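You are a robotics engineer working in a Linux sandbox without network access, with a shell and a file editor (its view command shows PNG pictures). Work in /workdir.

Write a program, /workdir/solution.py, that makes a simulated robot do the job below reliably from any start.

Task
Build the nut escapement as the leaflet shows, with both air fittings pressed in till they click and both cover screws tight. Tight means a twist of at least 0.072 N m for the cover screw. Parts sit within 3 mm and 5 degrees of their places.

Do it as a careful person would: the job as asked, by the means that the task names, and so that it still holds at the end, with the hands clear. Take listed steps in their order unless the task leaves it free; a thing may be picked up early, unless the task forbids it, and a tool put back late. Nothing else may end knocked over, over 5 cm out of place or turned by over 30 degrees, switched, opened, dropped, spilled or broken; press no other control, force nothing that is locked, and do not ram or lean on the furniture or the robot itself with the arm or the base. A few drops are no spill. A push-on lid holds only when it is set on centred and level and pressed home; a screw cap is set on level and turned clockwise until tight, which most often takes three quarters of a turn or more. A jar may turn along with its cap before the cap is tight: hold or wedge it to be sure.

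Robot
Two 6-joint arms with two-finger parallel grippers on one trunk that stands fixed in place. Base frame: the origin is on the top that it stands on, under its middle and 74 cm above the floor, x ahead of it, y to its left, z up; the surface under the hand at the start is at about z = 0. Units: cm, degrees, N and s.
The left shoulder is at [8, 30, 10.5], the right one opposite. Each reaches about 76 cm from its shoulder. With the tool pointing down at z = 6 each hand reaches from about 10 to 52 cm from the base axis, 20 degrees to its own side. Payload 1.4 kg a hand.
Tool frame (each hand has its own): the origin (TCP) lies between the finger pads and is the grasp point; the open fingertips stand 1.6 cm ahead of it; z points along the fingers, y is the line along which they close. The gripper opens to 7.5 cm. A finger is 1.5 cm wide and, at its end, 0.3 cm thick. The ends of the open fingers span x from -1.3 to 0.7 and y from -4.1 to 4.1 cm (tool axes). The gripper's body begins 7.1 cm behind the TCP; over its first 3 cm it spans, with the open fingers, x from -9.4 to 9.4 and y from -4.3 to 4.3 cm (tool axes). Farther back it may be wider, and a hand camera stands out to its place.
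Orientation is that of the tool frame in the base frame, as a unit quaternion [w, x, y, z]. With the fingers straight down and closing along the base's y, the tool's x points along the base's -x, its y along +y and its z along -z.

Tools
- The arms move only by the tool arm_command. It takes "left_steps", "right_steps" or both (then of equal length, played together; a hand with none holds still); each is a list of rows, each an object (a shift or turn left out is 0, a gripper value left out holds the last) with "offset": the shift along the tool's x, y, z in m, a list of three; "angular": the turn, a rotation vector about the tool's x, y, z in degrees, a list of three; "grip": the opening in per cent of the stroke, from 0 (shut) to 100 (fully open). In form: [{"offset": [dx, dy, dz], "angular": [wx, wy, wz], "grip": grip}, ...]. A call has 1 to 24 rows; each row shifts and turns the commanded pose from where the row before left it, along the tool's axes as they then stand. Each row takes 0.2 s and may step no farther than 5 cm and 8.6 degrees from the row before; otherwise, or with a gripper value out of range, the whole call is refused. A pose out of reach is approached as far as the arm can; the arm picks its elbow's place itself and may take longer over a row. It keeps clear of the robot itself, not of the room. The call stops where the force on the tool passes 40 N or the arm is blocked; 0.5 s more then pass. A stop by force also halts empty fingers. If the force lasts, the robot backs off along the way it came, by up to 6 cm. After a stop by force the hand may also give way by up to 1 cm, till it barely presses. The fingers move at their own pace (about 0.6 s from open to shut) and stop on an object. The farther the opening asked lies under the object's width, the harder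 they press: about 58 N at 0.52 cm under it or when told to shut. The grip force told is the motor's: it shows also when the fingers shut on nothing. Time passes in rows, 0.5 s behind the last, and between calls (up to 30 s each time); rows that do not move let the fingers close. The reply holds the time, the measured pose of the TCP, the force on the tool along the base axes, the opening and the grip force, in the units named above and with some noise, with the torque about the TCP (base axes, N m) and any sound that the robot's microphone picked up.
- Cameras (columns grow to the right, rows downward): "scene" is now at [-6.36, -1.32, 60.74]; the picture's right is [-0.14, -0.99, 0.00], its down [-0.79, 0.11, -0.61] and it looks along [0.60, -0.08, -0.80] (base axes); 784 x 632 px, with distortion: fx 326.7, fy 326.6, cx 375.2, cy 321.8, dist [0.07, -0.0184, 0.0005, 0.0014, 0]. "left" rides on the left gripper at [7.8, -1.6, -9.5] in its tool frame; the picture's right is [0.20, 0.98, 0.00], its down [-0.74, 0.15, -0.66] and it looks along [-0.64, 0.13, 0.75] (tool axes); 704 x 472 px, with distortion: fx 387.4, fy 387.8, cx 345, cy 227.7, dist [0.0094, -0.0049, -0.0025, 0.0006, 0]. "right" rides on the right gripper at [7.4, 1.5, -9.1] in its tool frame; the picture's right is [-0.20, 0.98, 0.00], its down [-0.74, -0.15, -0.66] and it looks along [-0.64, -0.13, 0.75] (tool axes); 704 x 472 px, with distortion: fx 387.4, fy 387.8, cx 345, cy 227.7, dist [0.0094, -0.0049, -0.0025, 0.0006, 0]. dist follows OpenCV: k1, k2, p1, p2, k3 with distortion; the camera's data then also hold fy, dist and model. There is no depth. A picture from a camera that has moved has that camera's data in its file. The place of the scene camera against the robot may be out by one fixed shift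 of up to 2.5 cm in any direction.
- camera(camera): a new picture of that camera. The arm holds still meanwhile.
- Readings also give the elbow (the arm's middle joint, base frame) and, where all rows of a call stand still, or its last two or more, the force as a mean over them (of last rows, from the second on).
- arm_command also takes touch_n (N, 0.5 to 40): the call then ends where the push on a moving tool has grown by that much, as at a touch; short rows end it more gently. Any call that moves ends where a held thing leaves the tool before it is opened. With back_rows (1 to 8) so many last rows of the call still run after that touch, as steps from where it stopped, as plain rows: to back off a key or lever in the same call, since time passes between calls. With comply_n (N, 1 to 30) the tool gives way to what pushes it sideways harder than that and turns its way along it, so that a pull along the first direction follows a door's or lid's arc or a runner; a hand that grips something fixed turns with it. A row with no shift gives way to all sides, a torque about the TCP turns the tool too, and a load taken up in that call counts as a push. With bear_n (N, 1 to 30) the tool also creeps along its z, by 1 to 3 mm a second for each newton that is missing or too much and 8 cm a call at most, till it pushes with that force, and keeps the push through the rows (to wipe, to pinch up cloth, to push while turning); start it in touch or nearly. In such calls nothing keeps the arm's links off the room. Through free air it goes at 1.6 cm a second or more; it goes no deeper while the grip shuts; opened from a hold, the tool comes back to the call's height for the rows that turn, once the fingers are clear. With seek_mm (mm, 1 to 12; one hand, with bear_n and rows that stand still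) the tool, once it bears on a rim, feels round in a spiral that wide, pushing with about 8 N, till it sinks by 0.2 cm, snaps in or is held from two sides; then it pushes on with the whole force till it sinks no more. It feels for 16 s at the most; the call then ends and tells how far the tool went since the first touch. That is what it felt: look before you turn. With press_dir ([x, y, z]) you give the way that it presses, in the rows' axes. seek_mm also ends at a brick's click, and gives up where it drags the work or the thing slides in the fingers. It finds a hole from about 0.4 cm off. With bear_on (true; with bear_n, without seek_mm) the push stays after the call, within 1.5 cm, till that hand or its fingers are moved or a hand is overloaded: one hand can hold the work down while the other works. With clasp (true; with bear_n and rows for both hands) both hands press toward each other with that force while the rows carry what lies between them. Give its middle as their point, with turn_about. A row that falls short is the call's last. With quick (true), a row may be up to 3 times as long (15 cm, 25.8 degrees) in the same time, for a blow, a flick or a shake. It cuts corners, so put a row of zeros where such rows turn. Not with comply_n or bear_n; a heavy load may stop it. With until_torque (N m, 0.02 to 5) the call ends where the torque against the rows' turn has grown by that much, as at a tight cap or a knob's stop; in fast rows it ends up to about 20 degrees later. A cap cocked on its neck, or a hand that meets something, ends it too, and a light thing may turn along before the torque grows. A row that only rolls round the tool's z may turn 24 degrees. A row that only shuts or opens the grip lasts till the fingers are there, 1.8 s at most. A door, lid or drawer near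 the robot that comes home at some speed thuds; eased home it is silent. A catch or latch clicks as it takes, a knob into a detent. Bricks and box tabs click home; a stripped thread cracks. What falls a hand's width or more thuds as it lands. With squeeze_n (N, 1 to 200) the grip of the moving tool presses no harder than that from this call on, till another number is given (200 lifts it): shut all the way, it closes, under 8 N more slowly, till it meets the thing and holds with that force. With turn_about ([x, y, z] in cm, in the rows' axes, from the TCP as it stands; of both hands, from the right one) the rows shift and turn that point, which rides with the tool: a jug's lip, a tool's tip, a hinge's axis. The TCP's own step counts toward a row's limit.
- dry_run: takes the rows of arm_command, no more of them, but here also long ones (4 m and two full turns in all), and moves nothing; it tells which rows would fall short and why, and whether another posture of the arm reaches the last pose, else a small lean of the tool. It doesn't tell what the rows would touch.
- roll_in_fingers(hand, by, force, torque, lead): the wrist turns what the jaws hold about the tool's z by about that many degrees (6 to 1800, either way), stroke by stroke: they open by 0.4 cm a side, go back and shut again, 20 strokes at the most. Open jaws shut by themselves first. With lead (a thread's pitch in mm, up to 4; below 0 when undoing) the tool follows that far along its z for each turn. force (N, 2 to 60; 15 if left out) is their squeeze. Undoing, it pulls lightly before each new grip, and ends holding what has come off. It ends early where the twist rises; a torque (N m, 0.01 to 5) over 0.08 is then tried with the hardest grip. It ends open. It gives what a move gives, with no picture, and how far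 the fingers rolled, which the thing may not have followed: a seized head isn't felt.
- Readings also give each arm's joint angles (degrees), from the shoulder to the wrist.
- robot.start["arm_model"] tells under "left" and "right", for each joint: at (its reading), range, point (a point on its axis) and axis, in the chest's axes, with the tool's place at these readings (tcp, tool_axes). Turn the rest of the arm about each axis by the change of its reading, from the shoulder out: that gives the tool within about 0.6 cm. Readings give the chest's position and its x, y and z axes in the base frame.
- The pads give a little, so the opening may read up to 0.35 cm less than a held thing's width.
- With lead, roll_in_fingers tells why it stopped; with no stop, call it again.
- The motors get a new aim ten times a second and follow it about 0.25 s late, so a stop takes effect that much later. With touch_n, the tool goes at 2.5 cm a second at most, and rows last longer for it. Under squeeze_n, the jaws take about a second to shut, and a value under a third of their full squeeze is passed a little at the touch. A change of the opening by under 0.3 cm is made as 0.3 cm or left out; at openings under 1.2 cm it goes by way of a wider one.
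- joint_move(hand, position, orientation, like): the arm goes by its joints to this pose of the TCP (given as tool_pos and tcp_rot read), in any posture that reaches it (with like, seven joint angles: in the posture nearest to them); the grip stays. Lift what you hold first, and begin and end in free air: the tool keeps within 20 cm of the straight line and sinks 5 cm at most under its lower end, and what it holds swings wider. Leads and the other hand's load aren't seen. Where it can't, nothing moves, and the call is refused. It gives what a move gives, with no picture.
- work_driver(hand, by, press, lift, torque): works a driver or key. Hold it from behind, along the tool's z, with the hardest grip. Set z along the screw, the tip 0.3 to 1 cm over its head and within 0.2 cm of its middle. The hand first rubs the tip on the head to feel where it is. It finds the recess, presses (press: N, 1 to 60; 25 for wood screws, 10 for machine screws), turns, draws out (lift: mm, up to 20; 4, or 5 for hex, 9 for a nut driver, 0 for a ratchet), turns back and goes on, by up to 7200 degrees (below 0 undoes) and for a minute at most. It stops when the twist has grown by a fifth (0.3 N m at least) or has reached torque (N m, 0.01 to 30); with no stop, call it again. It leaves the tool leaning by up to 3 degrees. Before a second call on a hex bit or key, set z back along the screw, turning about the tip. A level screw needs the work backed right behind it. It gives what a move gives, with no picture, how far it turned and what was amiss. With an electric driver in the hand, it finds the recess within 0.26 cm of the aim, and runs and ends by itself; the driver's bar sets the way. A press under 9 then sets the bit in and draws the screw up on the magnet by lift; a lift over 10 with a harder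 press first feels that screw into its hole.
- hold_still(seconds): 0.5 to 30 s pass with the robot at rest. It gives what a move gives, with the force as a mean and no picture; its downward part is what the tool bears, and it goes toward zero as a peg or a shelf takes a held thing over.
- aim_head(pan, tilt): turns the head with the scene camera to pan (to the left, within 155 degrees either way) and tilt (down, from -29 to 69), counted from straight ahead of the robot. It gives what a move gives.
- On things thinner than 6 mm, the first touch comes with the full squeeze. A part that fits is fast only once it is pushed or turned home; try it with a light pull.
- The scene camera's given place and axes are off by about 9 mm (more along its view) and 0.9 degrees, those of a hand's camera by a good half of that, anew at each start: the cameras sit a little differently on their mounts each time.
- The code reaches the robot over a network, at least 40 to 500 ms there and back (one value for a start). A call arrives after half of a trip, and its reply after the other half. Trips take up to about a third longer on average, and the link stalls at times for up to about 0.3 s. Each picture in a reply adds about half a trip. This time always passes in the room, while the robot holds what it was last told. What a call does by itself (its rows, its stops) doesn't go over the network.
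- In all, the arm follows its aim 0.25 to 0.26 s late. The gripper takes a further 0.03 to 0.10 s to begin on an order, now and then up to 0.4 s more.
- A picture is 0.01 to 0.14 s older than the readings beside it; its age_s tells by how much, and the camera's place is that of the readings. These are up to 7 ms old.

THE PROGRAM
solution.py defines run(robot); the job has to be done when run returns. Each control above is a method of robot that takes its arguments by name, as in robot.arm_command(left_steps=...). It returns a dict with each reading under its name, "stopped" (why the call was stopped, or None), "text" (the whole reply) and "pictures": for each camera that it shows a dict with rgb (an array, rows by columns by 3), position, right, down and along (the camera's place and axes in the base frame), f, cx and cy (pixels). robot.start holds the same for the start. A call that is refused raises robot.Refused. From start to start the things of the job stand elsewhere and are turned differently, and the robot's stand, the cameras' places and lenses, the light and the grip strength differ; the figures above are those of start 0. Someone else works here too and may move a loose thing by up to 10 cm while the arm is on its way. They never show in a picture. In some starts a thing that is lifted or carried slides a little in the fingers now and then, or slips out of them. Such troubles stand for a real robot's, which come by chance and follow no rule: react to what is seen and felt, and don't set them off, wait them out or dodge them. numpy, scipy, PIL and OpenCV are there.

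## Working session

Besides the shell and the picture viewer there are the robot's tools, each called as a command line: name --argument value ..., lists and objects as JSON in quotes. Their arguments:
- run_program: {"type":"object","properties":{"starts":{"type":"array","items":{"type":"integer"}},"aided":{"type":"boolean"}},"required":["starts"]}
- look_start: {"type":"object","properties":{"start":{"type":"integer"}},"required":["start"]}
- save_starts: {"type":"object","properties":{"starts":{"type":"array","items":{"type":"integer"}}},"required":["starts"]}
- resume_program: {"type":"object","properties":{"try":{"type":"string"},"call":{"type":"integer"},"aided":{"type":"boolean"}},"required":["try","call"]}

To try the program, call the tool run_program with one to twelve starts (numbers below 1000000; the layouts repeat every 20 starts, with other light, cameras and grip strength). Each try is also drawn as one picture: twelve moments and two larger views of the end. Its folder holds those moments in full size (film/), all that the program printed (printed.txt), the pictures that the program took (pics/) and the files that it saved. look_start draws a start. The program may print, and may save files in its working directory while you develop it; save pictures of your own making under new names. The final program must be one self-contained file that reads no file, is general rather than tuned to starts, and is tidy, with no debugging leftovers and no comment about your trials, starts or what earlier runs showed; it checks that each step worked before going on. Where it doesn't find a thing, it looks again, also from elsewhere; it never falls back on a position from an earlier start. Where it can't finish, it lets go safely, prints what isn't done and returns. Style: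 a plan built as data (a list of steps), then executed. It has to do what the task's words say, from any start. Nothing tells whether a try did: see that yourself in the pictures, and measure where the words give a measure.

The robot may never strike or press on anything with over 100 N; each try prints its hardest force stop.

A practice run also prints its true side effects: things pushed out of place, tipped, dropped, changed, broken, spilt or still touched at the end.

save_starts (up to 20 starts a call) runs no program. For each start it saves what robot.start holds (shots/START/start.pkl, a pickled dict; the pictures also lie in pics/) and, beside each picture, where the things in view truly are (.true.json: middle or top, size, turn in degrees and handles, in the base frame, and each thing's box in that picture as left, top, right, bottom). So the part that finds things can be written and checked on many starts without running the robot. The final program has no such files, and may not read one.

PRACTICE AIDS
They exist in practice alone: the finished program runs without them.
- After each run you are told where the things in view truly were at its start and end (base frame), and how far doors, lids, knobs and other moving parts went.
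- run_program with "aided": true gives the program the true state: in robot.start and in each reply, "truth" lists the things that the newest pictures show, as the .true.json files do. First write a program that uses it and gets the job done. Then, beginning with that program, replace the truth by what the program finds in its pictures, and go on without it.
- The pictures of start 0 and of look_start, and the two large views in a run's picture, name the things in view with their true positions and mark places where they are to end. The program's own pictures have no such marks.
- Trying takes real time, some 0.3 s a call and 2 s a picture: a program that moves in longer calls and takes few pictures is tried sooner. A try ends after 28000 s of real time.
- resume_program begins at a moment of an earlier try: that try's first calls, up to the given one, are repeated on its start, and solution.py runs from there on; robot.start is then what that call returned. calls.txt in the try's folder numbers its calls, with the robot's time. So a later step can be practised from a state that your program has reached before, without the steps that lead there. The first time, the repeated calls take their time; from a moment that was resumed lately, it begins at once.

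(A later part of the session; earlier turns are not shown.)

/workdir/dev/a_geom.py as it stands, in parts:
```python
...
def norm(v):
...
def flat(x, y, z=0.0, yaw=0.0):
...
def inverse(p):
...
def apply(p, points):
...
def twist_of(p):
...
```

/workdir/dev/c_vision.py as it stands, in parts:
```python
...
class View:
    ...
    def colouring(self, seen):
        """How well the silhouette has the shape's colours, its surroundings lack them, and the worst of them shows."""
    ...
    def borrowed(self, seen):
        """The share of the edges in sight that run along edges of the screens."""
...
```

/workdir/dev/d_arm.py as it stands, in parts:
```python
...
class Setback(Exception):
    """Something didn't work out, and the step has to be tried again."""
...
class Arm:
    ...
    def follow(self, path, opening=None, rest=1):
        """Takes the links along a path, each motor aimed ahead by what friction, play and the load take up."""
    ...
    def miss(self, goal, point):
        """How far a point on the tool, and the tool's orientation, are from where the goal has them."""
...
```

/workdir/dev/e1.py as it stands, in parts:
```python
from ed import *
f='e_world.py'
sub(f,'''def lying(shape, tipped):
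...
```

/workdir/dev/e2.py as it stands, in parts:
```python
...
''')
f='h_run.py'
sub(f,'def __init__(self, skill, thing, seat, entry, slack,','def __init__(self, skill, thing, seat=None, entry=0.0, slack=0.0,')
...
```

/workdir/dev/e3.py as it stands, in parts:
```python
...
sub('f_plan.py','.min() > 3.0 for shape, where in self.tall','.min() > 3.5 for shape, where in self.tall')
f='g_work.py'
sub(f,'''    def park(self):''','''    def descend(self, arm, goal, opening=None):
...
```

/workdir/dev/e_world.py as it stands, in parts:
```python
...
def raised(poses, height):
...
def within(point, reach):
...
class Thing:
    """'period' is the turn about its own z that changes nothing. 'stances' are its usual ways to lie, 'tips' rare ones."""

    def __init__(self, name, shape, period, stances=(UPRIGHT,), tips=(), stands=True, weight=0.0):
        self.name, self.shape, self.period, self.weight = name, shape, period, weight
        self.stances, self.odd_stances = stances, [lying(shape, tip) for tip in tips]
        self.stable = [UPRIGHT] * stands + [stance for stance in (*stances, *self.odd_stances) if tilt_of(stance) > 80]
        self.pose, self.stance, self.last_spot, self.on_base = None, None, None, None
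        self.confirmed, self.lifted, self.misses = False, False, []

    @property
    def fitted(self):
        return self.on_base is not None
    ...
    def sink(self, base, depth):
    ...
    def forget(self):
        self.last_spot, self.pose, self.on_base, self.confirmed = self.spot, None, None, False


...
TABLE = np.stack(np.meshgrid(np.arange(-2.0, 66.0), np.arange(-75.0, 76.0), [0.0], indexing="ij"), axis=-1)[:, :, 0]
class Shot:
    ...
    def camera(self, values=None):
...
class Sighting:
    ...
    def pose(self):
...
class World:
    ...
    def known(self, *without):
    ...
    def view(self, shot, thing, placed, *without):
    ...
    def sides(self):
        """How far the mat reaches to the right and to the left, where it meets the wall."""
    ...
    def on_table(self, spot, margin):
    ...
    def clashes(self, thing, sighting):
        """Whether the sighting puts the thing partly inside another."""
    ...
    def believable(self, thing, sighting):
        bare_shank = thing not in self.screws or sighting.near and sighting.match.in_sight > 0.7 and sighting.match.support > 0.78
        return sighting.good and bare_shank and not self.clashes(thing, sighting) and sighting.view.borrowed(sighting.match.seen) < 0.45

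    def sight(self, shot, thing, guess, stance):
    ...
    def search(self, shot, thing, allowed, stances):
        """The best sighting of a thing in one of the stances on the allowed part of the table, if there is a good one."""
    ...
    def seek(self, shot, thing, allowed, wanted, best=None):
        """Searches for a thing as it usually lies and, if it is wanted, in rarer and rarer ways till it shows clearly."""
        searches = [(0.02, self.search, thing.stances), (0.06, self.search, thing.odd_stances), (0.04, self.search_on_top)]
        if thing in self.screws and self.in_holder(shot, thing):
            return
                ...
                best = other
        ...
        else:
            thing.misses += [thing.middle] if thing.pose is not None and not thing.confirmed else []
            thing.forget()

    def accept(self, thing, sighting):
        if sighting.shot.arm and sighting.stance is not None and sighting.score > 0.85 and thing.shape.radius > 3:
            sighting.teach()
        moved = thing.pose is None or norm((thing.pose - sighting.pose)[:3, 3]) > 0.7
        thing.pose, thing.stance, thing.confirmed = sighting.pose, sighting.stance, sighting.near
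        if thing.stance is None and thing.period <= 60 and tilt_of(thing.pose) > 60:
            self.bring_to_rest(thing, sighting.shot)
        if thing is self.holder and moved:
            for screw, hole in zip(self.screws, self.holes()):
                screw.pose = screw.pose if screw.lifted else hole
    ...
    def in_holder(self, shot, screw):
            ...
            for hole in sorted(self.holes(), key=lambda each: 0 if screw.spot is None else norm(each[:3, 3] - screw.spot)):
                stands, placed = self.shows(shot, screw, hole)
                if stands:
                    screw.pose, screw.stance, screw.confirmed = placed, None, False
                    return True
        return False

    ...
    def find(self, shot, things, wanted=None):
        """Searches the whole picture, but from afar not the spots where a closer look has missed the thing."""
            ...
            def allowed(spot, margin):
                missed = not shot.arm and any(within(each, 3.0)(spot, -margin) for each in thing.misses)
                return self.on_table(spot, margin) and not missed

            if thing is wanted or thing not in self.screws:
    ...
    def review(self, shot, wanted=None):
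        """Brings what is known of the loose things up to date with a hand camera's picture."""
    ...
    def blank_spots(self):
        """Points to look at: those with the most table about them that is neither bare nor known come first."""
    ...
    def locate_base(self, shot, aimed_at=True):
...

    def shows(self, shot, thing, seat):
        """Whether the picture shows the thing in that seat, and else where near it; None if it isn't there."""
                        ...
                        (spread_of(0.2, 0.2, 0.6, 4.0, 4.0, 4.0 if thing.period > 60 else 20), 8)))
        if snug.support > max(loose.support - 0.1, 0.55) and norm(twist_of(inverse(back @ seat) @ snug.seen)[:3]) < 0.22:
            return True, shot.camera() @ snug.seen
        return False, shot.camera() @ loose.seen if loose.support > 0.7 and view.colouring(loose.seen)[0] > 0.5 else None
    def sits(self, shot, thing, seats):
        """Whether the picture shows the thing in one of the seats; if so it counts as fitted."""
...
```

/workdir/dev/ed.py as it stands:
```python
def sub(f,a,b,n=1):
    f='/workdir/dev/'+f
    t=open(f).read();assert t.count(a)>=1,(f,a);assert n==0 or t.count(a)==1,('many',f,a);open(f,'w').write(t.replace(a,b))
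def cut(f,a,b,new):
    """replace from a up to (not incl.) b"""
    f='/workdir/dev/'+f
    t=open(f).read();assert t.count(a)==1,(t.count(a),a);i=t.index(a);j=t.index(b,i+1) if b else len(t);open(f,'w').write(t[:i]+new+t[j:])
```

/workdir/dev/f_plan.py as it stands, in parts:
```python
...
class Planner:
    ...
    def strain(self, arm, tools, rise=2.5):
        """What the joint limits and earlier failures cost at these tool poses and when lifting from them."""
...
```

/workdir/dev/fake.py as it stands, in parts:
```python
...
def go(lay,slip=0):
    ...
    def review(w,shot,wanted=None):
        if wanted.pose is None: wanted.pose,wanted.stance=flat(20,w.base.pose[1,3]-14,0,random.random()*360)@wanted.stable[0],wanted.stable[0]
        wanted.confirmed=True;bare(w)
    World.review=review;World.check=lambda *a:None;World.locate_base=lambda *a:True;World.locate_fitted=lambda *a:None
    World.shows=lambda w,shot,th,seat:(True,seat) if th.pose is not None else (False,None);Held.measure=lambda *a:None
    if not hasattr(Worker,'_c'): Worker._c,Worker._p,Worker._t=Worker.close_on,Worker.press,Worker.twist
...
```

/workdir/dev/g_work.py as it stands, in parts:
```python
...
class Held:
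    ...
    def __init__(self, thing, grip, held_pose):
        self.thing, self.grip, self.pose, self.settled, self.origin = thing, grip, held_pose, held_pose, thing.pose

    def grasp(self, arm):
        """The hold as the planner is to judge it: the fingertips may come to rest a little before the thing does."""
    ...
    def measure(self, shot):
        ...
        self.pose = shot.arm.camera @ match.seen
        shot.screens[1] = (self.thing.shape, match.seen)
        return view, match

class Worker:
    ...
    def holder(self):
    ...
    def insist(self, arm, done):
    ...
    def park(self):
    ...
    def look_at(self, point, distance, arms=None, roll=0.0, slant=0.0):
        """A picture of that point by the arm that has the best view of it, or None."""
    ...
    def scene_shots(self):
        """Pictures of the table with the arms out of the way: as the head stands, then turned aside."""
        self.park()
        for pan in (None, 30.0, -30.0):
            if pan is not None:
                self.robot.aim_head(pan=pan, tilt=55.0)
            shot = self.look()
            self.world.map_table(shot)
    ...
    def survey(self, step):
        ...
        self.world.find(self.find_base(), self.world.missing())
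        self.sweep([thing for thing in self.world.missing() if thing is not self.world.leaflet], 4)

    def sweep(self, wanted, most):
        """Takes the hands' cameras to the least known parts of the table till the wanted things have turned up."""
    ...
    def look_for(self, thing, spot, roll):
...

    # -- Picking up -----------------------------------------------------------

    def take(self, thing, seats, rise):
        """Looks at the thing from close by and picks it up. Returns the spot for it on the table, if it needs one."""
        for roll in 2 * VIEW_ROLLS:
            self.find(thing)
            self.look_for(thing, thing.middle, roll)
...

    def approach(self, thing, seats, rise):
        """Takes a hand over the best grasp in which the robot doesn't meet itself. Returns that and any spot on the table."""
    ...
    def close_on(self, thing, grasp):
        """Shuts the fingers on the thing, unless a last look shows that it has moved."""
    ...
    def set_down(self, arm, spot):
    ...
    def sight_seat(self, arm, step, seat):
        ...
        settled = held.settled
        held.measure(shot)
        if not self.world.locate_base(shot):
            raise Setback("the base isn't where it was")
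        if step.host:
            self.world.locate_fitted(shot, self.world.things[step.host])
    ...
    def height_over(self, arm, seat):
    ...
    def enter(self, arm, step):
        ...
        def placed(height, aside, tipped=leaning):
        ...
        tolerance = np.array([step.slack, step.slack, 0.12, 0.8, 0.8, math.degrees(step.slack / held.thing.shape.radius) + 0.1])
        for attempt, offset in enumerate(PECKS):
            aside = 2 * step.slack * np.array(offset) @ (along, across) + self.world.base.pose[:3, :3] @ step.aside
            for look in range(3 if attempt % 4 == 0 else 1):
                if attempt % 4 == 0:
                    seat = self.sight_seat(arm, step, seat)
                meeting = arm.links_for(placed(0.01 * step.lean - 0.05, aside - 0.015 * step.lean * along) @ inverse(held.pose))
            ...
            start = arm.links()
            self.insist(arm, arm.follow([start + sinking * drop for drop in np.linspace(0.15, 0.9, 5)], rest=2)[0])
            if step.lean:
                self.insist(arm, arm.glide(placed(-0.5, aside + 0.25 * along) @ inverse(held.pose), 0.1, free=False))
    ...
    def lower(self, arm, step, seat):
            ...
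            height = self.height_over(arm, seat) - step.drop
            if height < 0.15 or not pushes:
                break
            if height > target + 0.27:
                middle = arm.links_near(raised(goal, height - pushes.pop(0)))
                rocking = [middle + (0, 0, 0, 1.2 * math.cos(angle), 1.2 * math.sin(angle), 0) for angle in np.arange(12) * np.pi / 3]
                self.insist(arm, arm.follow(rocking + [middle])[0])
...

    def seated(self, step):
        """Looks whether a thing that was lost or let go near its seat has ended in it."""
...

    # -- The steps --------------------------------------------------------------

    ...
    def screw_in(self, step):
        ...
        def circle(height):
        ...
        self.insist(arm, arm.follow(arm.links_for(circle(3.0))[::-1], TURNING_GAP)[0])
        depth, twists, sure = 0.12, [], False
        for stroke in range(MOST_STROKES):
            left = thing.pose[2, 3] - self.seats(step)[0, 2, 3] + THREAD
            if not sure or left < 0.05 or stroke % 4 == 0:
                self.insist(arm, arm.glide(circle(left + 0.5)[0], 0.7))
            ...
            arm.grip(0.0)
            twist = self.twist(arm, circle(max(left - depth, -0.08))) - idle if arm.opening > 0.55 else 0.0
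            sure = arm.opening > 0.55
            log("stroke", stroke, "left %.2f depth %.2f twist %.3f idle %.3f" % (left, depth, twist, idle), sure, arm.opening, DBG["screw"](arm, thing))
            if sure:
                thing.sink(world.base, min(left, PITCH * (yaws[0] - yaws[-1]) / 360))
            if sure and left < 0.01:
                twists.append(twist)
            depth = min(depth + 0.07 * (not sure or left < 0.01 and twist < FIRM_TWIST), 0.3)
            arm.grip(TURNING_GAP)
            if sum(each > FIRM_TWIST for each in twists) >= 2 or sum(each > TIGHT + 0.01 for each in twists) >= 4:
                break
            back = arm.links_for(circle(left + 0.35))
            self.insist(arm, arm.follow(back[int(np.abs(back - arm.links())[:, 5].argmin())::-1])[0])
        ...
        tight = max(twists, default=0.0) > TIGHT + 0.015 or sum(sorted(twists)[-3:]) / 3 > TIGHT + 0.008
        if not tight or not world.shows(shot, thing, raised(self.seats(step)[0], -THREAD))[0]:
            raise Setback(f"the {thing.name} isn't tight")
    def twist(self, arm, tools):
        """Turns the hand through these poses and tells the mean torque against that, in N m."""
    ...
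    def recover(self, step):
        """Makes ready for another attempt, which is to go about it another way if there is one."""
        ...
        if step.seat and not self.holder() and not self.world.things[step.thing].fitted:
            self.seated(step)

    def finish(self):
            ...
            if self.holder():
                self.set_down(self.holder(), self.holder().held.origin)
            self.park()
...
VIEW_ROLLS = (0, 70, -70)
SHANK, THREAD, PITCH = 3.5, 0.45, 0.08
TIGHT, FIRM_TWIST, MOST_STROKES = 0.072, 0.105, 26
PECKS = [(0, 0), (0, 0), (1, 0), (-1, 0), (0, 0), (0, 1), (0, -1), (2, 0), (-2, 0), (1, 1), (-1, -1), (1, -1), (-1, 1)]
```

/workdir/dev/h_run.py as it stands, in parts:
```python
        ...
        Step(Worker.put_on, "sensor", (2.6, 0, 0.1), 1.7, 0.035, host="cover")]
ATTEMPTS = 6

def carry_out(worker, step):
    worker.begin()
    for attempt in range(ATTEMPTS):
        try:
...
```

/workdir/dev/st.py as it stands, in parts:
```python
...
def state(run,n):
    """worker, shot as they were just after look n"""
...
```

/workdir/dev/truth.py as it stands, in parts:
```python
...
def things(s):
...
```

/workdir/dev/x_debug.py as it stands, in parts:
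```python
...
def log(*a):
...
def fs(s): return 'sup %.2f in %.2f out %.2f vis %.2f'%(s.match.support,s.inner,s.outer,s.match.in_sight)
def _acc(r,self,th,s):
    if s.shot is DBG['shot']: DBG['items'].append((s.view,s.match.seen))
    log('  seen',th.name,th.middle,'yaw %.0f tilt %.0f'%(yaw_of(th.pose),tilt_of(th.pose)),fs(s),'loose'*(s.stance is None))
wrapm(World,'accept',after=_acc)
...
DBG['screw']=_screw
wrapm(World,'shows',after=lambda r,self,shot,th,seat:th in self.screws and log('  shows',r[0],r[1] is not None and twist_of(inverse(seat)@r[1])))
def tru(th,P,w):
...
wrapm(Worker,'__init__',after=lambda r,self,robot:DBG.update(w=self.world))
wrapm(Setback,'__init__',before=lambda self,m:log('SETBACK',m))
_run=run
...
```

```bash
cd /workdir/dev; sed -n 112,400p f_plan.py
```

```text
def strip_grips(height, width):
    return [Grip((x, 0, height), Y, width, 0.25 * x * x) for x in (0, 2, -2, 4, -4)]


ONTO_EDGE = shift(z=2.4) @ turn(X, 2) @ shift(z=-2.4) @ turn(Z, 30)
GRIPS = {"plate": strip_grips(0.4, 4.8),
         "rail": strip_grips(0.5, 1.5) + [Grip((x, 0, 0.485), Z, 0.97, 2.0) for x in span(2.0)],
         "cover": strip_grips(0.4, 4.8) + [Grip((2.6, 0, 1.3), axis, 1.88, 4.0, floor=0.77) for axis in (X, Y)],
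         "guide": [Grip((0, y, 1.1), X, 2.0, abs(y)) for y in (0, 2, -2)] + [Grip((0, 0, 1.1), Y, 6.0, 1.0)],
         "shuttle": [Grip((0, 0.36, 2.5), X, 2.4), Grip((0, 0.36, 2.75), X, 2.4, 1.0), Grip((0, -2.75, 2.5), X, 2.4, 3.0),
                     Grip((0, 2.3, 0.5), X, 2.4, 3.0), Grip((0, -1.1, 1.9), Y, 4.4, 1.5)],
         "cylinder": [Grip((0, y, 1.7), X, 3.0, 1.5 * abs(y + 0.2)) for y in (-0.2, 1.2, -1.4)]
         + [Grip((x, 0, 1.6), Y, 4.4, 3.0) for x in span(1.4)],
         "sensor": round_grips(4.0, 1.36) + round_grips(2.8, 1.2, 2.5),
         "screw": round_grips(3.65, 0.88),
         "fitting": [Grip((0, 0, height), X, 1.28, 3 * abs(height - 1.6), ONTO_EDGE) for height in (1.6, 1.3, 1.9, 2.1)]
         + [Grip((aside, 0, 1.35), Z, 2.7, 1.0 + abs(aside)) for aside in (0, 0.35, -0.35)]}
TIPS, LEANS = (0, 10, -10, 20, -20, 30, -30, 37, -37, 43, -43, 50, -50), (0, 12, -12, 24, -24)


class Grasp:
    """One arm's hold on a thing: 'tool' is the pose of the tool in the thing's frame, and 'holding' the same once the
    thing has settled in the fingers. It is 'square' if the pads lie flat."""

    def __init__(self, arm, grip, tool, cost=0.0, square=True):
        self.arm, self.grip, self.tool, self.cost, self.square = arm, grip, tool, cost, square
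        self.holding = inverse(grip.settling) @ tool


def grasps_of(thing, arms, placed, grips=None):
    """The grasps on a thing that lies so: its grips, each with the tool tipped and leaning by various angles."""
    up = placed[2, :3] if tilt_of(placed) > 45 else Z
    floor = (thing.shape.corners @ up).min()
    for grip, way, tip, lean in itertools.product(grips or GRIPS[thing.name.split()[-1]], (1, -1), TIPS, LEANS):
        if abs(grip.axis @ up) > 0.52 or lean and (abs(grip.axis @ up) > 0.2 or grip.width * abs(lean) > 60):
            continue
        down = unit(grip.axis * (grip.axis @ up) - up)
        axes = np.array([np.cross(way * grip.axis, down), way * grip.axis, down]).T @ rotation(X * lean) @ rotation(Y * tip)
        tool = pose(grip.point - axes @ PAD, axes)
        for normal, level in ((up, floor), (Z, grip.floor)):
            lowest = (apply(tool, TIP_CORNERS) @ normal).min() - (grip.width + PICK_GAP) / 2 * abs(axes[:, 1] @ normal)
            tool[:3, 3] += normal * max(level + TIP_ROOM - lowest, 0.0) * (normal is up or tilt_of(placed) < 45)
        slid = max(apply(inverse(tool), grip.point)[2] - FINGERTIP + 0.1, 0.0)
        if slid < 0.25:
            for arm in arms:
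                yield Grasp(arm, grip, tool, grip.cost + (tip / 28) ** 2 + abs(lean) / 3 + 10 * slid, lean == 0)


def clears_table(grasp, placed):
    points, needs = hand_points(round(min(grasp.grip.width + PICK_GAP, STROKE), 1))
    return (apply(placed @ grasp.tool, points)[:, 2] > 0.9 * needs).all()


def toppling(shape, placed):
    """A stance just over the table from which a thing that now lies on its side falls upright."""
    up = placed[2, :3]
    angle = math.degrees(math.atan2((shape.corners @ unit(up * (1, 1, 0))).max(), shape.middle[2])) - 15.0
    return raised(lying(shape, turn(unit(np.cross(up, Z)), angle)), 0.5)


def circling(point, yaws):
    """Tool poses that point straight down, with the middle of the fingertips at that point."""
    return np.array([flat(*point, yaw) @ turn(Y, 180) @ shift(-PAD[0], 0, -FINGERTIP) for yaw in yaws])


class Planner:
    """Chooses grasps and spots. 'failed' lists the arms and link angles at which something went wrong, and 'barred'
    those at which the robot would meet itself. 'reluctance' grows each time that the thing in hand is put down."""

    def __init__(self, world):
        self.world, self.failed, self.barred, self.reluctance = world, [], [], 0.0

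    def rooms(self):
        return {arm: Room(self.world, arm) for arm in self.world.arms}

    def strain(self, arm, tools, rise=2.5):
        """What the joint limits and earlier failures cost at these tool poses and when lifting from them."""
        links = arm.links_for(tools)
        margin = np.minimum(joint_margin(links), joint_margin(arm.links_for(raised(tools, rise))) + 2.0)
        costs = 8.0 / np.maximum(margin, 1.0) + 10.0 * np.maximum(3.5 - margin, 0) + np.maximum(links[..., 2] - 128, 0) / 8
        costs = costs + sum(4.0 * (np.abs(links - other).max(axis=-1) < 14) for each, other in self.failed if each is arm)
        for other in (other for each, other in self.barred if each is arm):
            margin = margin * (np.abs(links - other).max(axis=-1) > 5)
        return np.where((margin > 1.0) & (tools[..., 2, 2] < -0.5) & elbow_room(self.world, arm, links), costs, math.inf)

    def within_reach(self, thing, placed, grips=None):
        """The grasps on a thing placed so and their costs, the cheapest first."""
        options = []
        for arm in self.world.arms:
            grasps = list(grasps_of(thing, [arm], placed, grips))
            costs = self.strain(arm, placed @ np.array([grasp.tool for grasp in grasps]).reshape(-1, 4, 4))
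            options += [(grasp.cost + cost, grasp) for cost, grasp in zip(costs, grasps) if cost < math.inf]
        return sorted(options, key=lambda option: option[0])

    def crowding(self, room, thing, grasp, placed, gap, settled=False):
        tool = placed @ (grasp.holding if settled else grasp.tool)
        tips, body = room.ease(tool, min(grasp.grip.width + gap, STROKE), thing, placed)
        return 2.0 / body + 30.0 * max(1.0 - tips, 0.0) if tips > 0.6 else math.inf

    def pick_crowding(self, room, thing, grasp, placed):
        roomy = self.crowding(room, thing, grasp, placed, PICK_GAP)
        return roomy if roomy < 2.0 else min(roomy, 2.0 + self.crowding(room, thing, grasp, placed, RELEASE_GAP))

    def seat_cost(self, room, thing, grasp, seats, rise):
        """The cost of the best of the seats for that grasp, and its index."""
        tools = seats @ grasp.holding
        sight = (tools @ grasp.arm.camera)[:, 2, 2]
        costs = self.strain(grasp.arm, tools, rise) + 6.0 * np.maximum(sight + 0.6, 0)
        options = [(costs[index] + self.crowding(room, thing, grasp, seats[index], RELEASE_GAP, True), index)
                   for index in np.argsort(costs)[:14] if costs[index] < math.inf]
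        return min(options, key=lambda option: option[0], default=(math.inf, 0))

    def next_move(self, thing, seats, rise):
        """A grasp and where it takes the thing: to one of the seats, or else to a spot on the table that leads there."""
        rooms, placed = self.rooms(), thing.guess()
        starts, best = [], (math.inf, None, None)
        for cost, grasp in self.within_reach(thing, placed):
            if cost > best[0] or len(starts) > 150:
                break
            cost += self.pick_crowding(rooms[grasp.arm], thing, grasp, placed)
            starts += [(cost, grasp)] * bool(cost < math.inf)
            if grasp.square and cost < best[0]:
                more, index = self.seat_cost(rooms[grasp.arm], thing, grasp, seats, rise)
                best = min(best, (cost + more, grasp, seats[index]), key=lambda move: move[0])
        if best[0] > 7.0 + self.reluctance:
            staged = self.staging(thing, placed, sorted(starts, key=lambda start: start[0]), seats, rise)
            if staged[0] + self.reluctance < best[0]:
                return staged[1], staged[2], False
        return best[1], best[2], True

    def better_hold(self, arm, seats, rise):
        """A spot on the table for the held thing, if its hold no longer suits its seats and a new one may."""
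        held, grasp = arm.held, arm.held.grasp(arm)
        cost = self.seat_cost(Room(self.world, arm), held.thing, grasp, seats, rise)[0] - self.reluctance
        if cost < 8.0:
            return None
        staged = self.staging(held.thing, arm.true_pose() @ inverse(grasp.tool), [(0.0, grasp)], seats, rise)
        return staged[2] if staged[0] < cost + 4.0 else held.origin if cost == math.inf else None

    def from_above(self, thing, grips, spent):
        """The grasp on a standing thing that can press hardest on it; it closes another way than the spent ones."""
        rooms, placed, options = self.rooms(), thing.pose, []
        for cost, grasp in self.within_reach(thing, placed, grips):
            if grasp.cost < 0.6:
                arm, links = grasp.arm, grasp.arm.links_for(placed @ grasp.tool)
                levers = joint_effects(arm.shoulder, links, apply(tool_pose(arm.shoulder, links), PAD))[2]
                cost += 3 * norm(levers / STIFFNESS) + sum(4 * (axis @ placed[:3, :3] @ grasp.grip.axis) ** 2 for axis in spent)
                options.append((cost, len(options), grasp))
        return next((grasp for _, _, grasp in sorted(options)
                     if self.crowding(rooms[grasp.arm], thing, grasp, placed, PICK_GAP) < math.inf), None)

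    def stroke(self, thing, point):
        """The arm and the tool's yaws for the longest clockwise stroke about a screw whose head is to end at that point."""
        yaws = np.arange(360, -200, -8)
        tools, options = circling(point + 0.5 * Z, yaws), []
        for arm in self.world.arms:
            room, links = Room(self.world, arm), arm.links_for(tools)
            margins = np.minimum(joint_margin(links), joint_margin(arm.links_for(raised(tools, 2.5))) + 3)
            margins *= elbow_room(self.world, arm, links)
            margins *= [margin > 5 and room.ease(tool, TURNING_GAP)[0] > 1 for margin, tool in zip(margins, tools)]
            options += [(count + margins[first:first + count].min() / 5, arm, yaws[first:first + count])
                        for first in range(45) for count in (25, 19, 13, 7) if margins[first:first + count].min() > 5]
        return max(options, default=(0, None, None), key=lambda option: option[0])[1:]

    def staging(self, thing, placed, starts, seats, rise):
        """The cost, first grasp and spot for taking a thing to its seat by way of the table, as it lies or stood up."""
        rooms, best = self.rooms(), (math.inf, None, None)
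        space = cv2.distanceTransform(np.pad(self.world.bare, 1).astype(np.uint8), cv2.DIST_L2, 5)[1:-1:2, 1:-1:2]
        free = (space > thing.shape.radius + 2) & (TABLE[::2, ::2, 0] > 15)
        spots, space = TABLE[::2, ::2][free], space[free]
        alike = int(np.argmax([stance[2, :3] @ placed[2, :3] for stance in thing.stable]))
        ways = [(thing.stable[index],) * 2 for index in {0, alike}]
        ways += [(toppling(thing.shape, placed), UPRIGHT)] if alike and thing.period > 60 else []
        spot_poses = np.array([[flat(*spot, yaw) for yaw in range(0, 360, 20)] for spot in spots])
        for way in ways if len(spots) else []:
            release, rest = (shift(*(-apply(stance, thing.shape.middle) * (1, 1, 0))) @ stance for stance in way)
            usable = [(cost, grasp) for cost, grasp in starts if (release @ grasp.tool)[2, 2] < -0.6 and clears_table(grasp, release)][:10]
            ends = [(grasp.cost + self.seat_cost(rooms[grasp.arm], thing, grasp, seats, rise)[0], grasp)
                    for grasp in grasps_of(thing, self.world.arms, rest)
                    if usable and grasp.square and grasp.cost < 5 and clears_table(grasp, rest)]
            ends = sorted((end for end in ends if end[0] < math.inf), key=lambda end: end[0])[:8]
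            if not ends:
                continue
            stages = [(usable, spot_poses @ release), (ends, spot_poses @ rest)]
            first, second = tables = [np.array([cost + self.strain(grasp.arm, poses @ grasp.tool) for cost, grasp in options])
                                      for options, poses in stages]
            costs = (5.0 / (space - thing.shape.radius) + np.linalg.norm(spots - placed[:3, 3], axis=1) / 40)[:, None]
            costs = costs + first.min(axis=0) + sum(np.roll(second.min(axis=0), off, axis=1) for off in (-1, 0, 1)) / 3
            for index in zip(*np.unravel_index(np.argsort(costs, axis=None)[:300], costs.shape)):
                if costs[index] + 1.0 < best[0]:
                    chosen = [(options[table[:, index[0], index[1]].argmin()][1], poses[index]) for (options, poses), table in zip(stages, tables)]
                    crowding = sum(self.crowding(rooms[grasp.arm], thing, grasp, where, PICK_GAP) for grasp, where in chosen)
                    best = min(best, (costs[index] + crowding, *chosen[0]), key=lambda move: move[0])
        return best
```

```bash
cd /workdir/dev; cat > t75.py <<'E'
from st import *
import re,sys
out=[]
for f in sorted(glob.glob('/workdir/runs/02[579]_*/log.txt')):
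    run=f.split('/')[-2]
    for l in open(f):
        m=re.search(r'#(\d+) +held \w+ screw \[.*?\] sup (\S+) n (\d+).*true err \[(.*?)\] tilt (\S+)/(\d+)',l)
        if m:
            try: k,sh=state(run,int(m[1]))
            except Exception as e: continue
            v,mt=sh.arm.held.measure(sh);c=v.colouring(mt.seen)
            out.append((c[0],run[:3]+run[9:],m[1],round(mt.support,2),mt.count,m[4],m[5],m[6]))
out.sort();print(len(out))
for o in out[:14]: print('%.2f'%o[0],*o[1:])
print([round(o[0],2) for o in out[14::12]])
E
time python3 t75.py
```

```text
150
0.59 02954 94 0.66 55  0.84  0.18 -0.31 1.6 28
0.61 02954 95 0.66 57  0.86  0.17 -0.46 3.3 29
0.63 02954 93 0.73 53 0.81 0.1  0.08 7.8 20
0.71 02954 72 0.86 39  0.15 -0.06 -0.24 4.1 3
0.76 02751 105 0.89 51 0.22 0.39 0.05 7.3 1
0.84 02964 119 0.92 42 -0.04  0.07  0.11 1.8 2
0.84 02964 120 0.89 42 0.01 0.06 0.05 0.3 1
0.85 02964 104 0.93 42 -0.01  0.01 -0.   2.3 3
0.85 02751 107 0.89 44 0.17 0.21 0.03 4.3 2
0.86 02964 122 0.93 37 0.04 0.07 0.02 0.9 1
0.88 02552 80 0.88 70 -0.2   0.33 -0.01 2.0 3
0.89 02964 105 0.93 41  0.06  0.04 -0.01 1.2 2
0.90 02964 121 0.92 37 0.05 0.09 0.1  0.7 1
0.90 02552 82 0.89 63 -0.22  0.25 -0.06 1.1 2
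[0.91, 0.95, 0.96, 0.96, 0.97, 0.98, 0.99, 0.99, 0.99, 0.99, 0.99, 1.0]
real	1m36.660s
user	1m34.991s
sys	0m1.403s
```

```bash
cd /workdir/dev; grep -n "def follow" -A42 d_arm.py; grep -n "def miss" -A6 d_arm.py; grep -n "class Setback" -A3 *.py | grep -v "^t"; grep -n "def viewpoint" -B62 f_plan.py | grep "def "
```

```text
208:    def follow(self, path, opening=None, rest=1):
209-        """Takes the links along a path, each motor aimed ahead by what friction, play and the load take up."""
210-        aims, links, play = [], self.links(), self.play
211-        lead = self.aim - self.joints + self.sag(links)
212-        start, way = self.joints, np.zeros(6)
213-        for following in path:
214-            moving = np.abs(following - links) > 0.015
215-            way = np.where(moving, np.sign(following - links), way)
216-            lead = np.where(moving, self.lag[:, 0] + way * self.lag[:, 1], lead)
217-            play = -AZIMUTH_PLAY * way[0] if moving[0] else play
218-            links = np.where(moving, following, links)
219-            aims.append(links + lead - self.sag(links) - play * np.eye(6)[0])
220-        return self.send(aims + aims[-1:] * rest, opening), way * (np.abs(self.joints - start) > 0.12)
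221-
222-    def learn_lag(self, way, noise):
223-        """Each joint rests short of its aim by an offset plus or minus its friction; both are filtered."""
224-        short = self.aim - self.joints + self.sag(self.joints)
225-        self.lag_spread += np.diag([0.5 * noise, 0.1 * noise]) ** 2
226-        for joint in np.flatnonzero(way):
227-            row, spread = np.array([1.0, way[joint]]), self.lag_spread[joint]
228-            gain = spread @ row / (row @ spread @ row + noise ** 2)
229-            self.lag[joint] += gain * np.clip(short[joint] - row @ self.lag[joint], -1.5, 1.5)
230-            self.lag_spread[joint] = spread - np.outer(gain, row @ spread)
231-        self.lag = np.clip(self.lag, np.c_[np.full(6, -2.0), 0.4 * FRICTION_LAG], np.c_[np.full(6, 2.0), 2.0 * FRICTION_LAG])
232-
233-    def change_load(self):
234-        self.lag[:, 0] = 0.0
235-        self.lag_spread[:, 0, 0] += 0.6 ** 2
236-
237-    def travel(self, corners, opening=None):
238-        """Goes through free air from one set of link angles to the next."""
239-        path, last = [], self.links()
240-        for corner in corners:
241-            frames = [tool_pose(self.shoulder, last + (corner - last) * share) for share in np.linspace(0, 1, 5)]
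242-            steps = np.array([twist_of(inverse(a) @ b) for a, b in zip(frames, frames[1:])])
243-            count = math.ceil(4 * max(np.linalg.norm(steps[:, :3], axis=1).max() / ROW_SHIFT,
244-                                      np.linalg.norm(steps[:, 3:], axis=1).max() / ROW_TURN, 0.01))
245-            path += list(np.linspace(last, corner, count + 1)[1:])
246-            last = corner
247-        if not self.aim_known:
248-            self.jump(self.joints)
249-        done, way = self.follow(path, opening)
250-        if done and np.abs(self.links() - last).max() > 3.5:
267:    def miss(self, goal, point):
268-        """How far a point on the tool, and the tool's orientation, are from where the goal has them."""
269-        here = self.true_pose()
270-        return np.r_[apply(goal, point) - apply(here, point), rotation_vector(goal @ inverse(here))]
271-
272-    def is_far_from(self, goal):
273-        miss = self.miss(goal, np.zeros(3))
d_arm.py:19:class Setback(Exception):
d_arm.py-20-    """Something didn't work out, and the step has to be tried again."""
d_arm.py-21-
d_arm.py-22-
--
e2.py:3:sub(f,'''class Setback(Exception):
e2.py-4-    """Something didn't work out, and the step has to be tried again."""
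e2.py-5-
e2.py-6-
--
e2.py:8:sub('d_arm.py','''def link_frames''','''class Setback(Exception):
e2.py-9-    """Something didn't work out, and the step has to be tried again."""
e2.py-10-
e2.py-11-
27-def elbow_room(world, arm, links):
36-    def __init__(self, world, arm):
44-    def ease(self, tool, opening, moved=None, moved_to=None):
55-    def outline(self):
61-    def airy(self, tool, points):
64-    def hover(self, tool):
79-    def way(self, start, goal):
84:    def viewpoint(self, point, distance, roll=0.0, slant=0.0):
```

```bash
cd /workdir/dev; python3 - <<'E'
import glob,re,numpy as np
for f in sorted(glob.glob('/workdir/runs/02[579]_*/log.txt')):
    s='';mx=[];cur=0;st=False
    for l in open(f):
        if 'SCREW_IN' in l: s+=' '
        m=re.search(r' stroke \d+ left (\S+) .* (True|False) ',l)
        if m: s+='.' if m[2]=='True' else 'x'
        m=re.search(r'height (\S+) off \[(.*?)\]',l)
        if 'ENTER' in l: cur=0;st=True
        if m and st: o=np.array(m[2].split(),float);cur=np.hypot(*o[:2]) if 'last' not in dir() else cur;mxx=cur;mx.append((round(cur,2),float(m[1])))
        if 'LET_GO' in l: st=False
    big=[m for m in mx if m[0]>0.5]
    if 'xx' in s or big: print(f.split('/')[-2],re.sub(r'\.{3,}',lambda m:'(%d)'%len(m[0]),s)[:90],big[:6])
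E
```

```text
025_start50  [(np.float64(4.07), 2.62), (np.float64(3.84), 2.54), (np.float64(3.59), 2.54), (np.float64(4.03), 2.56), (np.float64(3.83), 1.27), (np.float64(3.24), 0.0)]
027_start48  [(np.float64(0.59), 1.23)]
029_start54 (19)xxxxxxxxxxxxxxxxxxxxxxxxxxxxxxxxxxxxxxxxxxxxxxxxxxxxxxxxxxxxxxxxxxxxxxxxxxxxxxxxxxxxxx [(np.float64(0.57), 3.03), (np.float64(0.67), 2.89), (np.float64(0.64), 1.78), (np.float64(0.71), 1.71), (np.float64(0.75), 1.6), (np.float64(0.78), 1.57)]
```

```bash
cd /workdir/dev; cat > e40.py <<'E'
from ed import *
f='e_world.py'
sub(f,'''    """'period' is the turn about its own z that changes nothing. 'stances' are its usual ways to lie, 'tips' rare ones."""
''','''    """'period' is the turn about its own z that changes nothing. 'stances' are its usual ways to lie, 'tips' rare ones.
    It is 'confirmed' once seen from close by, and 'sure' if that was clear or from two sides. 'misses' are the spots
    where it seemed to be and wasn't."""
''')
sub(f,'''        self.confirmed, self.lifted, self.misses = False, False, []
''','''        self.confirmed, self.sure, self.lifted, self.seen_from, self.misses = False, False, False, None, []
''')
sub(f,'''        self.last_spot, self.pose, self.on_base, self.confirmed = self.spot, None, None, False
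''','''        self.last_spot, self.pose, self.on_base = self.spot, None, None
        self.confirmed, self.sure, self.seen_from = False, False, None

    def reject(self, times=1):
        self.misses += [self.middle] * times if self.pose is not None else []
        self.forget()

    def missed(self, spot, margin=0.0):
        """How often it has been looked for in vain at that spot."""
        return sum(within(each, 3.0)(spot, -margin) for each in self.misses)
''')
sub(f,'''        return sighting.good and bare_shank and not self.clashes(thing, sighting) and sighting.view.borrowed(sighting.match.seen) < 0.45
''','''        fresh = sighting.near and sighting.clear or thing.missed(apply(sighting.pose, thing.shape.middle)) < 2
        return (sighting.good and bare_shank and fresh and not self.clashes(thing, sighting)
                and sighting.view.borrowed(sighting.match.seen) < 0.45)
''')
sub(f,'''        else:
            thing.misses += [thing.middle] if thing.pose is not None and not thing.confirmed else []
            thing.forget()
''','''        else:
            thing.reject()
''')
sub(f,'''        moved = thing.pose is None or norm((thing.pose - sighting.pose)[:3, 3]) > 0.7
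        thing.pose, thing.stance, thing.confirmed = sighting.pose, sighting.stance, sighting.near
''','''        eye, way = sighting.shot.camera()[:3, 3], 9.0 if thing.pose is None else norm(thing.middle - apply(sighting.pose, thing.shape.middle))
        again = way < 1.2 and thing.seen_from is not None and (thing.sure or norm(eye - thing.seen_from) > 4.0)
        thing.sure = sighting.near and (again or sighting.clear and sighting.match.in_sight > 0.45 and sighting.stance is not None)
        thing.pose, thing.stance, thing.confirmed = sighting.pose, sighting.stance, sighting.near
        thing.seen_from = eye if sighting.near else None
''')
sub(f,'''        if thing is self.holder and moved:
''','''        if thing is self.holder and way > 0.7:
''')
sub(f,'''                stands, placed = self.shows(shot, screw, hole)
                if stands:
                    screw.pose, screw.stance, screw.confirmed = placed, None, False
''','''                stands, placed = self.shows(shot, screw, hole, 0.55)
                if stands:
                    screw.pose, screw.stance, screw.confirmed, screw.sure = placed, None, False, True
''')
sub(f,'''                missed = not shot.arm and any(within(each, 3.0)(spot, -margin) for each in thing.misses)
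                return self.on_table(spot, margin) and not missed
''','''                return self.on_table(spot, margin) and bool(shot.arm or not thing.missed(spot, margin))
''')
sub(f,'''    def shows(self, shot, thing, seat):''','''    def shows(self, shot, thing, seat, least=0.71):''')
sub(f,'''        if snug.support > max(loose.support - 0.1, 0.55) and norm(twist_of(inverse(back @ seat) @ snug.seen)[:3]) < 0.22:
''','''        if snug.support > max(loose.support - 0.1, least) and norm(twist_of(inverse(back @ seat) @ snug.seen)[:3]) < 0.22:
''')

f='g_work.py'
cut(f,'''    def sweep(self, wanted, most):''','''    # -- Picking up''','''    def look_for(self, thing, spot, distance, roll=0.0):
        shot = self.look_at(spot, distance, roll=roll, slant=20.0 * bool(roll))
        if shot:
            self.world.review(shot, thing)

    def leads(self, thing):
        """Searches for the thing in one picture after another: where it was, all over the table, and in its blank spots."""
        world, spot = self.world, thing.spot
        yield
        for roll in VIEW_ROLLS * (spot is not None):
            yield self.look_for(thing, spot, 23.0, roll)
        for other in world.known(world.base):
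            other.pose = other.pose if other.confirmed or other.fitted else None
        for shot in self.scene_shots():
            yield world.find(shot, world.missing(), thing)
        for point in world.blank_spots()[:12]:
            yield self.look_for(thing, point, 28.0)

    def sightings(self, thing):
        """Follows up each lead from close by, and yields whenever the thing shows for sure."""
        for _ in self.leads(thing):
            grace = 0
            for roll in 2 * VIEW_ROLLS:
                grace -= thing.pose is None
                if grace < 0:
                    break
                self.look_for(thing, thing.spot, 23.0, roll)
                if thing.sure:
                    grace = 2
                    yield
            thing.reject(2)

''')
sub(f,'''        self.sweep([thing for thing in self.world.missing() if thing is not self.world.leaflet], 4)
''','''        for point in self.world.blank_spots()[:4]:
            missing = [thing for thing in self.world.missing() if thing is not self.world.leaflet]
            if missing:
                self.look_for(missing[0] if len(missing) == 1 else None, point, 28.0)
''')
sub(f,'''        self.park()
        for pan in (None, 30.0, -30.0):
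            if pan is not None:
''','''        for pan in (None, 30.0, -30.0):
            self.park()
            if pan is not None:
''')
cut(f,'''        for roll in 2 * VIEW_ROLLS:
            self.find(thing)''','''    def approach(''','''        for _ in self.sightings(thing):
            grasp, spot = self.approach(thing, seats, rise)
            if grasp and self.close_on(thing, grasp):
                return spot
        raise Setback(f"the {thing.name} is nowhere to be found where it can be grasped", 3)

''')
sub(f,'''        thing.forget()
        thing.lifted = True
''','''        thing.forget()
        thing.lifted, thing.misses = True, []
''')
sub(f,'''        self.thing, self.grip, self.pose, self.settled, self.origin = thing, grip, held_pose, held_pose, thing.pose
''','''        self.thing, self.grip, self.pose, self.settled, self.origin = thing, grip, held_pose, held_pose, thing.pose
        self.swung = False
''')
sub(f,'''        shot.screens[1] = (self.thing.shape, match.seen)
''','''        self.swung = self.thing.period < 60 and match.support < 0.8 and view.colouring(match.seen)[0] < 0.68
        shot.screens[1] = (self.thing.shape, match.seen)
''')
sub(f,'''        held.measure(shot)
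        if not self.world.locate_base(shot):''','''        held.measure(shot)
        if held.swung:
            raise Setback(f"the {step.thing} has swung out of sight in the fingers")
        if not self.world.locate_base(shot):''')
sub(f,'''        for attempt, offset in enumerate(PECKS):
''','''        askew = False
        for attempt, offset in enumerate(PECKS):
            looking = askew or attempt % 4 == 0
''')
sub(f,'''            for look in range(3 if attempt % 4 == 0 else 1):
                if attempt % 4 == 0:
''','''            for look in range(3 if looking else 1):
                if looking:
''')
sub(f,'''            self.insist(arm, arm.follow([start + sinking * drop for drop in np.linspace(0.15, 0.9, 5)], rest=2)[0])
''','''            for drops in np.split(np.linspace(0.15, 0.9, 6), [4] * (held.thing in self.world.screws)):
                self.insist(arm, arm.follow([start + sinking * drop for drop in drops], rest=2)[0])
                askew = not step.lean and norm(arm.miss(ready, point)[:2]) > 0.28
                if askew and self.height_over(arm, seat) > step.entry - 0.15:
                    break
''')
sub(f,'''            if height < 0.15 or not pushes:
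                break
''','''            if height < 0.15 or not pushes:
                break
            if norm(arm.miss(goal, arm.held.pose[:3, 3])[:2]) > 0.55:
                raise Setback(f"the {step.thing} slides off its place")
''')
cut(f,'''    def seated(self, step):''','''    # -- The steps''','''    def look_at_seat(self, step):
        """A thing that was lost or let go near its seat counts as fitted if two of three pictures show it there."""
        world, thing, seats, votes = self.world, self.world.things[step.thing], self.seats(step), []
        if thing.spot is not None and norm((thing.spot - seats[0, :3, 3])[:2]) < 5:
            for roll in VIEW_ROLLS:
                shot = self.look_at(seats[0, :3, 3], 18.0, roll=roll)
                votes.append(bool(shot and world.locate_base(shot) and world.sits(shot, thing, self.seats(step))))
                if votes.count(votes[-1]) == 2:
                    break
            if thing.fitted and not votes[-1]:
                thing.forget()

''')
sub(f,'''            self.seated(step)''','''            self.look_at_seat(step)''')
sub(f,'''        depth, twists, sure = 0.12, [], False
''','''        depth, twists, missed = 0.12, [], 0
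''')
sub(f,'''            if not sure or left < 0.05 or stroke % 4 == 0:''','''            if missed or left < 0.05 or stroke % 4 == 0:''')
sub(f,'''            twist = self.twist(arm, circle(max(left - depth, -0.08))) - idle if arm.opening > 0.55 else 0.0
            sure = arm.opening > 0.55
            log("stroke", stroke, "left %.2f depth %.2f twist %.3f idle %.3f" % (left, depth, twist, idle), sure, arm.opening, DBG["screw"](arm, thing))
            if sure:
                thing.sink(world.base, min(left, PITCH * (yaws[0] - yaws[-1]) / 360))
            if sure and left < 0.01:
                twists.append(twist)
            depth = min(depth + 0.07 * (not sure or left < 0.01 and twist < FIRM_TWIST), 0.3)
''','''            twist = self.twist(arm, circle(max(left - depth, -0.08))) - idle if arm.opening > 0.55 else 0.0
            missed = 0 if arm.opening > 0.55 else missed + 1
            log("stroke", stroke, "left %.2f depth %.2f twist %.3f idle %.3f" % (left, depth, twist, idle), not missed, arm.opening, DBG["screw"](arm, thing))
            if missed > 4:
                if left > THREAD - 0.1:
                    thing.forget()
                raise Setback(f"the fingers miss the {thing.name}")
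            if not missed:
                thing.sink(world.base, min(left, PITCH * (yaws[0] - yaws[-1]) / 360))
                twists += [twist] if left < 0.01 else []
            depth = min(depth + 0.07 * (missed > 0 or left < 0.01 and twist < FIRM_TWIST), 0.3)
''')
sub(f,'''raised(self.seats(step)[0], -THREAD))[0]''','''raised(self.seats(step)[0], -THREAD), 0.55)[0]''')
sub(f,'''                self.set_down(self.holder(), self.holder().held.origin)''','''                self.set_down(self.holder(), self.planner.way_back(self.holder()))''')

f='f_plan.py'
sub(f,'''        if cost < 8.0:
            return None
''','''        if cost < 8.0 or held.swung:
            return self.way_back(arm) if held.swung else None
''')
sub(f,'''else held.origin if cost == math.inf else None
''','''else self.way_back(arm) if cost == math.inf else None

    def open_spots(self, thing):
        """Poses at all yaws on the bare table, and the room that each spot leaves about the thing."""
        space = cv2.distanceTransform(np.pad(self.world.bare, 1).astype(np.uint8), cv2.DIST_L2, 5)[1:-1:2, 1:-1:2] - thing.shape.radius
        free = (space > 2) & (TABLE[::2, ::2, 0] > 15)
        return np.array([[flat(*spot, yaw) for yaw in range(0, 360, 20)] for spot in TABLE[::2, ::2][free]]), space[free]

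    def way_back(self, arm):
        """Where the held thing can be left: where it came from or, for a screw, where it has room to fall over."""
        poses, space = self.open_spots(arm.held.thing)
        if arm.held.thing not in self.world.screws or not len(poses):
            return arm.held.origin
        far = np.abs(np.linalg.norm(poses[..., :2, 3] - arm.shoulder[:2], axis=-1) - 28.0)
        costs = self.strain(arm, poses @ inverse(arm.held.pose)) + 30.0 / space[:, None] + far / 5
        return poses[np.unravel_index(costs.argmin(), costs.shape)]
''')
sub(f,'''        space = cv2.distanceTransform(np.pad(self.world.bare, 1).astype(np.uint8), cv2.DIST_L2, 5)[1:-1:2, 1:-1:2]
        free = (space > thing.shape.radius + 2) & (TABLE[::2, ::2, 0] > 15)
        spots, space = TABLE[::2, ::2][free], space[free]
''','''        spot_poses, space = self.open_spots(thing)
''')
sub(f,'''        spot_poses = np.array([[flat(*spot, yaw) for yaw in range(0, 360, 20)] for spot in spots])
        for way in ways if len(spots) else []:''','''        for way in ways if len(space) else []:''')
sub(f,'''(5.0 / (space - thing.shape.radius) + np.linalg.norm(spots - placed[:3, 3], axis=1) / 40)[:, None]''','''5.0 / space[:, None] + np.linalg.norm(spot_poses[..., :3, 3] - placed[:3, 3], axis=-1) / 40''')

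sub('d_arm.py','''    """Something didn't work out, and the step has to be tried again."""
''','''    """Something didn't work out, and the step has to be tried again; this uses up so many of its attempts."""

    def __init__(self, message, attempts=1):
        super().__init__(message)
        self.attempts = attempts
''')
f='h_run.py'
cut(f,'''    for attempt in range(ATTEMPTS):''','''    return False''','''    spent = 0
    while spent < ATTEMPTS:
        try:
            if spent:
                worker.recover(step)
            step.skill(worker, step)
            return True
        except Setback as setback:
            spent += setback.attempts
            print(f"Setback: {setback}.")
''')
sub(f,'ATTEMPTS = 6','ATTEMPTS = 7')
f='x_debug.py'
sub(f,"before=lambda self,m:log('SETBACK',m)","before=lambda self,m,*a:log('SETBACK',m)")
sub(f,"after=lambda r,self,shot,th,seat:th in","after=lambda r,self,shot,th,seat,*a:th in")
sub(f,"fs(s),'loose'*(s.stance is None))","fs(s),'loose'*(s.stance is None),'unsure'*(s.near and not th.sure))")
E
python3 e40.py; grep -n "def gaps" -B2 -A8 e_world.py | head -5; sed -i 's/wanted.confirmed=True;bare(w)/wanted.confirmed=wanted.sure=True;bare(w)/; s/World.shows=lambda w,shot,th,seat:/World.shows=lambda w,shot,th,seat,l=0:/' fake.py; time python3 fake.py 0 0 16
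```

```text
248-        return 3 - margin < spot[0] < 68 + margin and right + 3 - margin < spot[1] < left - 3 + margin
249-
250:    def gaps(self, thing, placed):
251-        """How far each point of a thing placed so is from the table and the other things."""
252-        points = apply(placed, thing.shape.skin[0])
The escapement is built.
0 t 1055 calls 528 cpu 20
The escapement is built.
16 t 1159 calls 572 cpu 29
real	0m50.252s
user	0m50.180s
sys	0m0.208s
```

```bash
cd /workdir/dev; cat > e41.py <<'E'
from ed import *
f='g_work.py'
sub(f,'''        world, spot = self.world, thing.spot
        yield
''','''        world, spot, thing.misses = self.world, thing.spot, []
        yield
''')
sub(f,'''        for other in world.known(world.base):
            other.pose =''','''        for other in world.known(world.base, *world.screws):
            other.pose =''')
sub(f,'''        thing.lifted, thing.misses = True, []
''','''        thing.lifted = True
''')
f='e_world.py'
sub(f,'''            thing.reject()
''','''            thing.reject(wanted or not thing.confirmed)
''')
sub(f,'''    def reject(self, times=1):''','''    def reject(self, times):''')
sub(f,'''                stands, placed = self.shows(shot, screw, hole, 0.55)
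''','''                claimed = any(norm((other.pose - hole)[:3, 3]) < 1.0 for other in self.known(screw) if other in self.screws)
                stands, placed = (False, None) if claimed else self.shows(shot, screw, hole, 0.55)
''')
E
python3 e41.py; python3 t72.py 029_start54 2screw 96,97,98; cp ../tmp/a.png ../tmp/b.png; python3 t72.py 029_start60 cover 67,70,73
```

```text
96 result False 18 5s
   [31.1 26.3  4.4] tilt 84 sup 0.59 in 0.83 out 0.90 pal 0.83 vis 0.69 bor 0.38 False False clash True gap -0.38
   [31.3 26.3  4.4] tilt 85 sup 0.59 in 0.76 out 0.84 pal 0.76 vis 0.42 bor 0.38 False False clash True gap -0.38
   [31.3 26.3  4.4] tilt 85 sup 0.59 in 0.76 out 0.84 pal 0.76 vis 0.42 bor 0.38 False False clash True gap -0.38
97 result False 14 5s
   [44.4 19.9  2.9] tilt 84 sup 0.76 in 0.84 out 0.85 pal 0.84 vis 0.92 bor 0.00 True True clash False gap 0.70
   [46.2 19.7  1.6] tilt 88 sup 0.92 in 0.98 out 0.90 pal 0.98 vis 0.29 bor 0.50 False False clash False gap -0.27
   [44.1 19.9  3.2] tilt 95 sup 0.72 in 0.82 out 0.96 pal 0.82 vis 0.94 bor 0.12 True True clash False gap 0.97
98 result False 17 4s
   [31.2 26.4  4.4] tilt 96 sup 0.71 in 0.94 out 0.96 pal 0.94 vis 0.85 bor 0.37 True True clash True gap -0.38
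   [31.2 26.4  4.4] tilt 96 sup 0.71 in 0.94 out 0.96 pal 0.94 vis 0.85 bor 0.37 True True clash True gap -0.38
   [31.4 26.1  5. ] tilt 95 sup 0.65 in 0.80 out 0.90 pal 0.80 vis 0.88 bor 0.45 True False clash False gap -0.03
67 result False 26 14s
   [31.9 -5.1  3. ] tilt 64 sup 0.81 in 0.48 out 0.73 pal 0.05 vis 0.84 bor 0.20 False False clash True gap -0.88
   [31.6 -5.3  3.6] tilt 64 sup 0.76 in 0.47 out 0.67 pal 0.04 vis 0.96 bor 0.20 False False clash True gap -0.87
   [29.1 -5.6  3. ] tilt 28 sup 0.71 in 0.60 out 0.92 pal 0.11 vis 0.44 bor 0.30 False False clash True gap -0.88
70 result False 26 14s
   [53.3 -5.4  1.7] tilt 27 sup 0.89 in 0.07 out 0.98 pal 0.00 vis 0.89 bor 0.15 False False clash False gap -0.57
   [52.2 -5.9  2.3] tilt 27 sup 0.89 in 0.06 out 0.98 pal 0.00 vis 0.86 bor 0.18 False False clash False gap -0.48
   [28.8 -5.5  3.7] tilt 5 sup 0.78 in 0.42 out 0.94 pal 0.25 vis 0.42 bor 0.86 False False clash True gap -0.47
73 result False 26 16s
   [33.5 -4.9  1.9] tilt 41 sup 0.63 in 0.74 out 0.85 pal 0.50 vis 0.31 bor 0.14 True False clash True gap -0.90
   [28.7 -5.5  3.9] tilt 46 sup 0.52 in 0.66 out 0.81 pal 0.36 vis 0.67 bor 0.32 False False clash False gap -0.45
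   [30.9 -5.5  3.2] tilt 4 sup 0.50 in 0.60 out 0.92 pal 0.40 vis 0.75 bor 0.06 False False clash True gap -0.47
```

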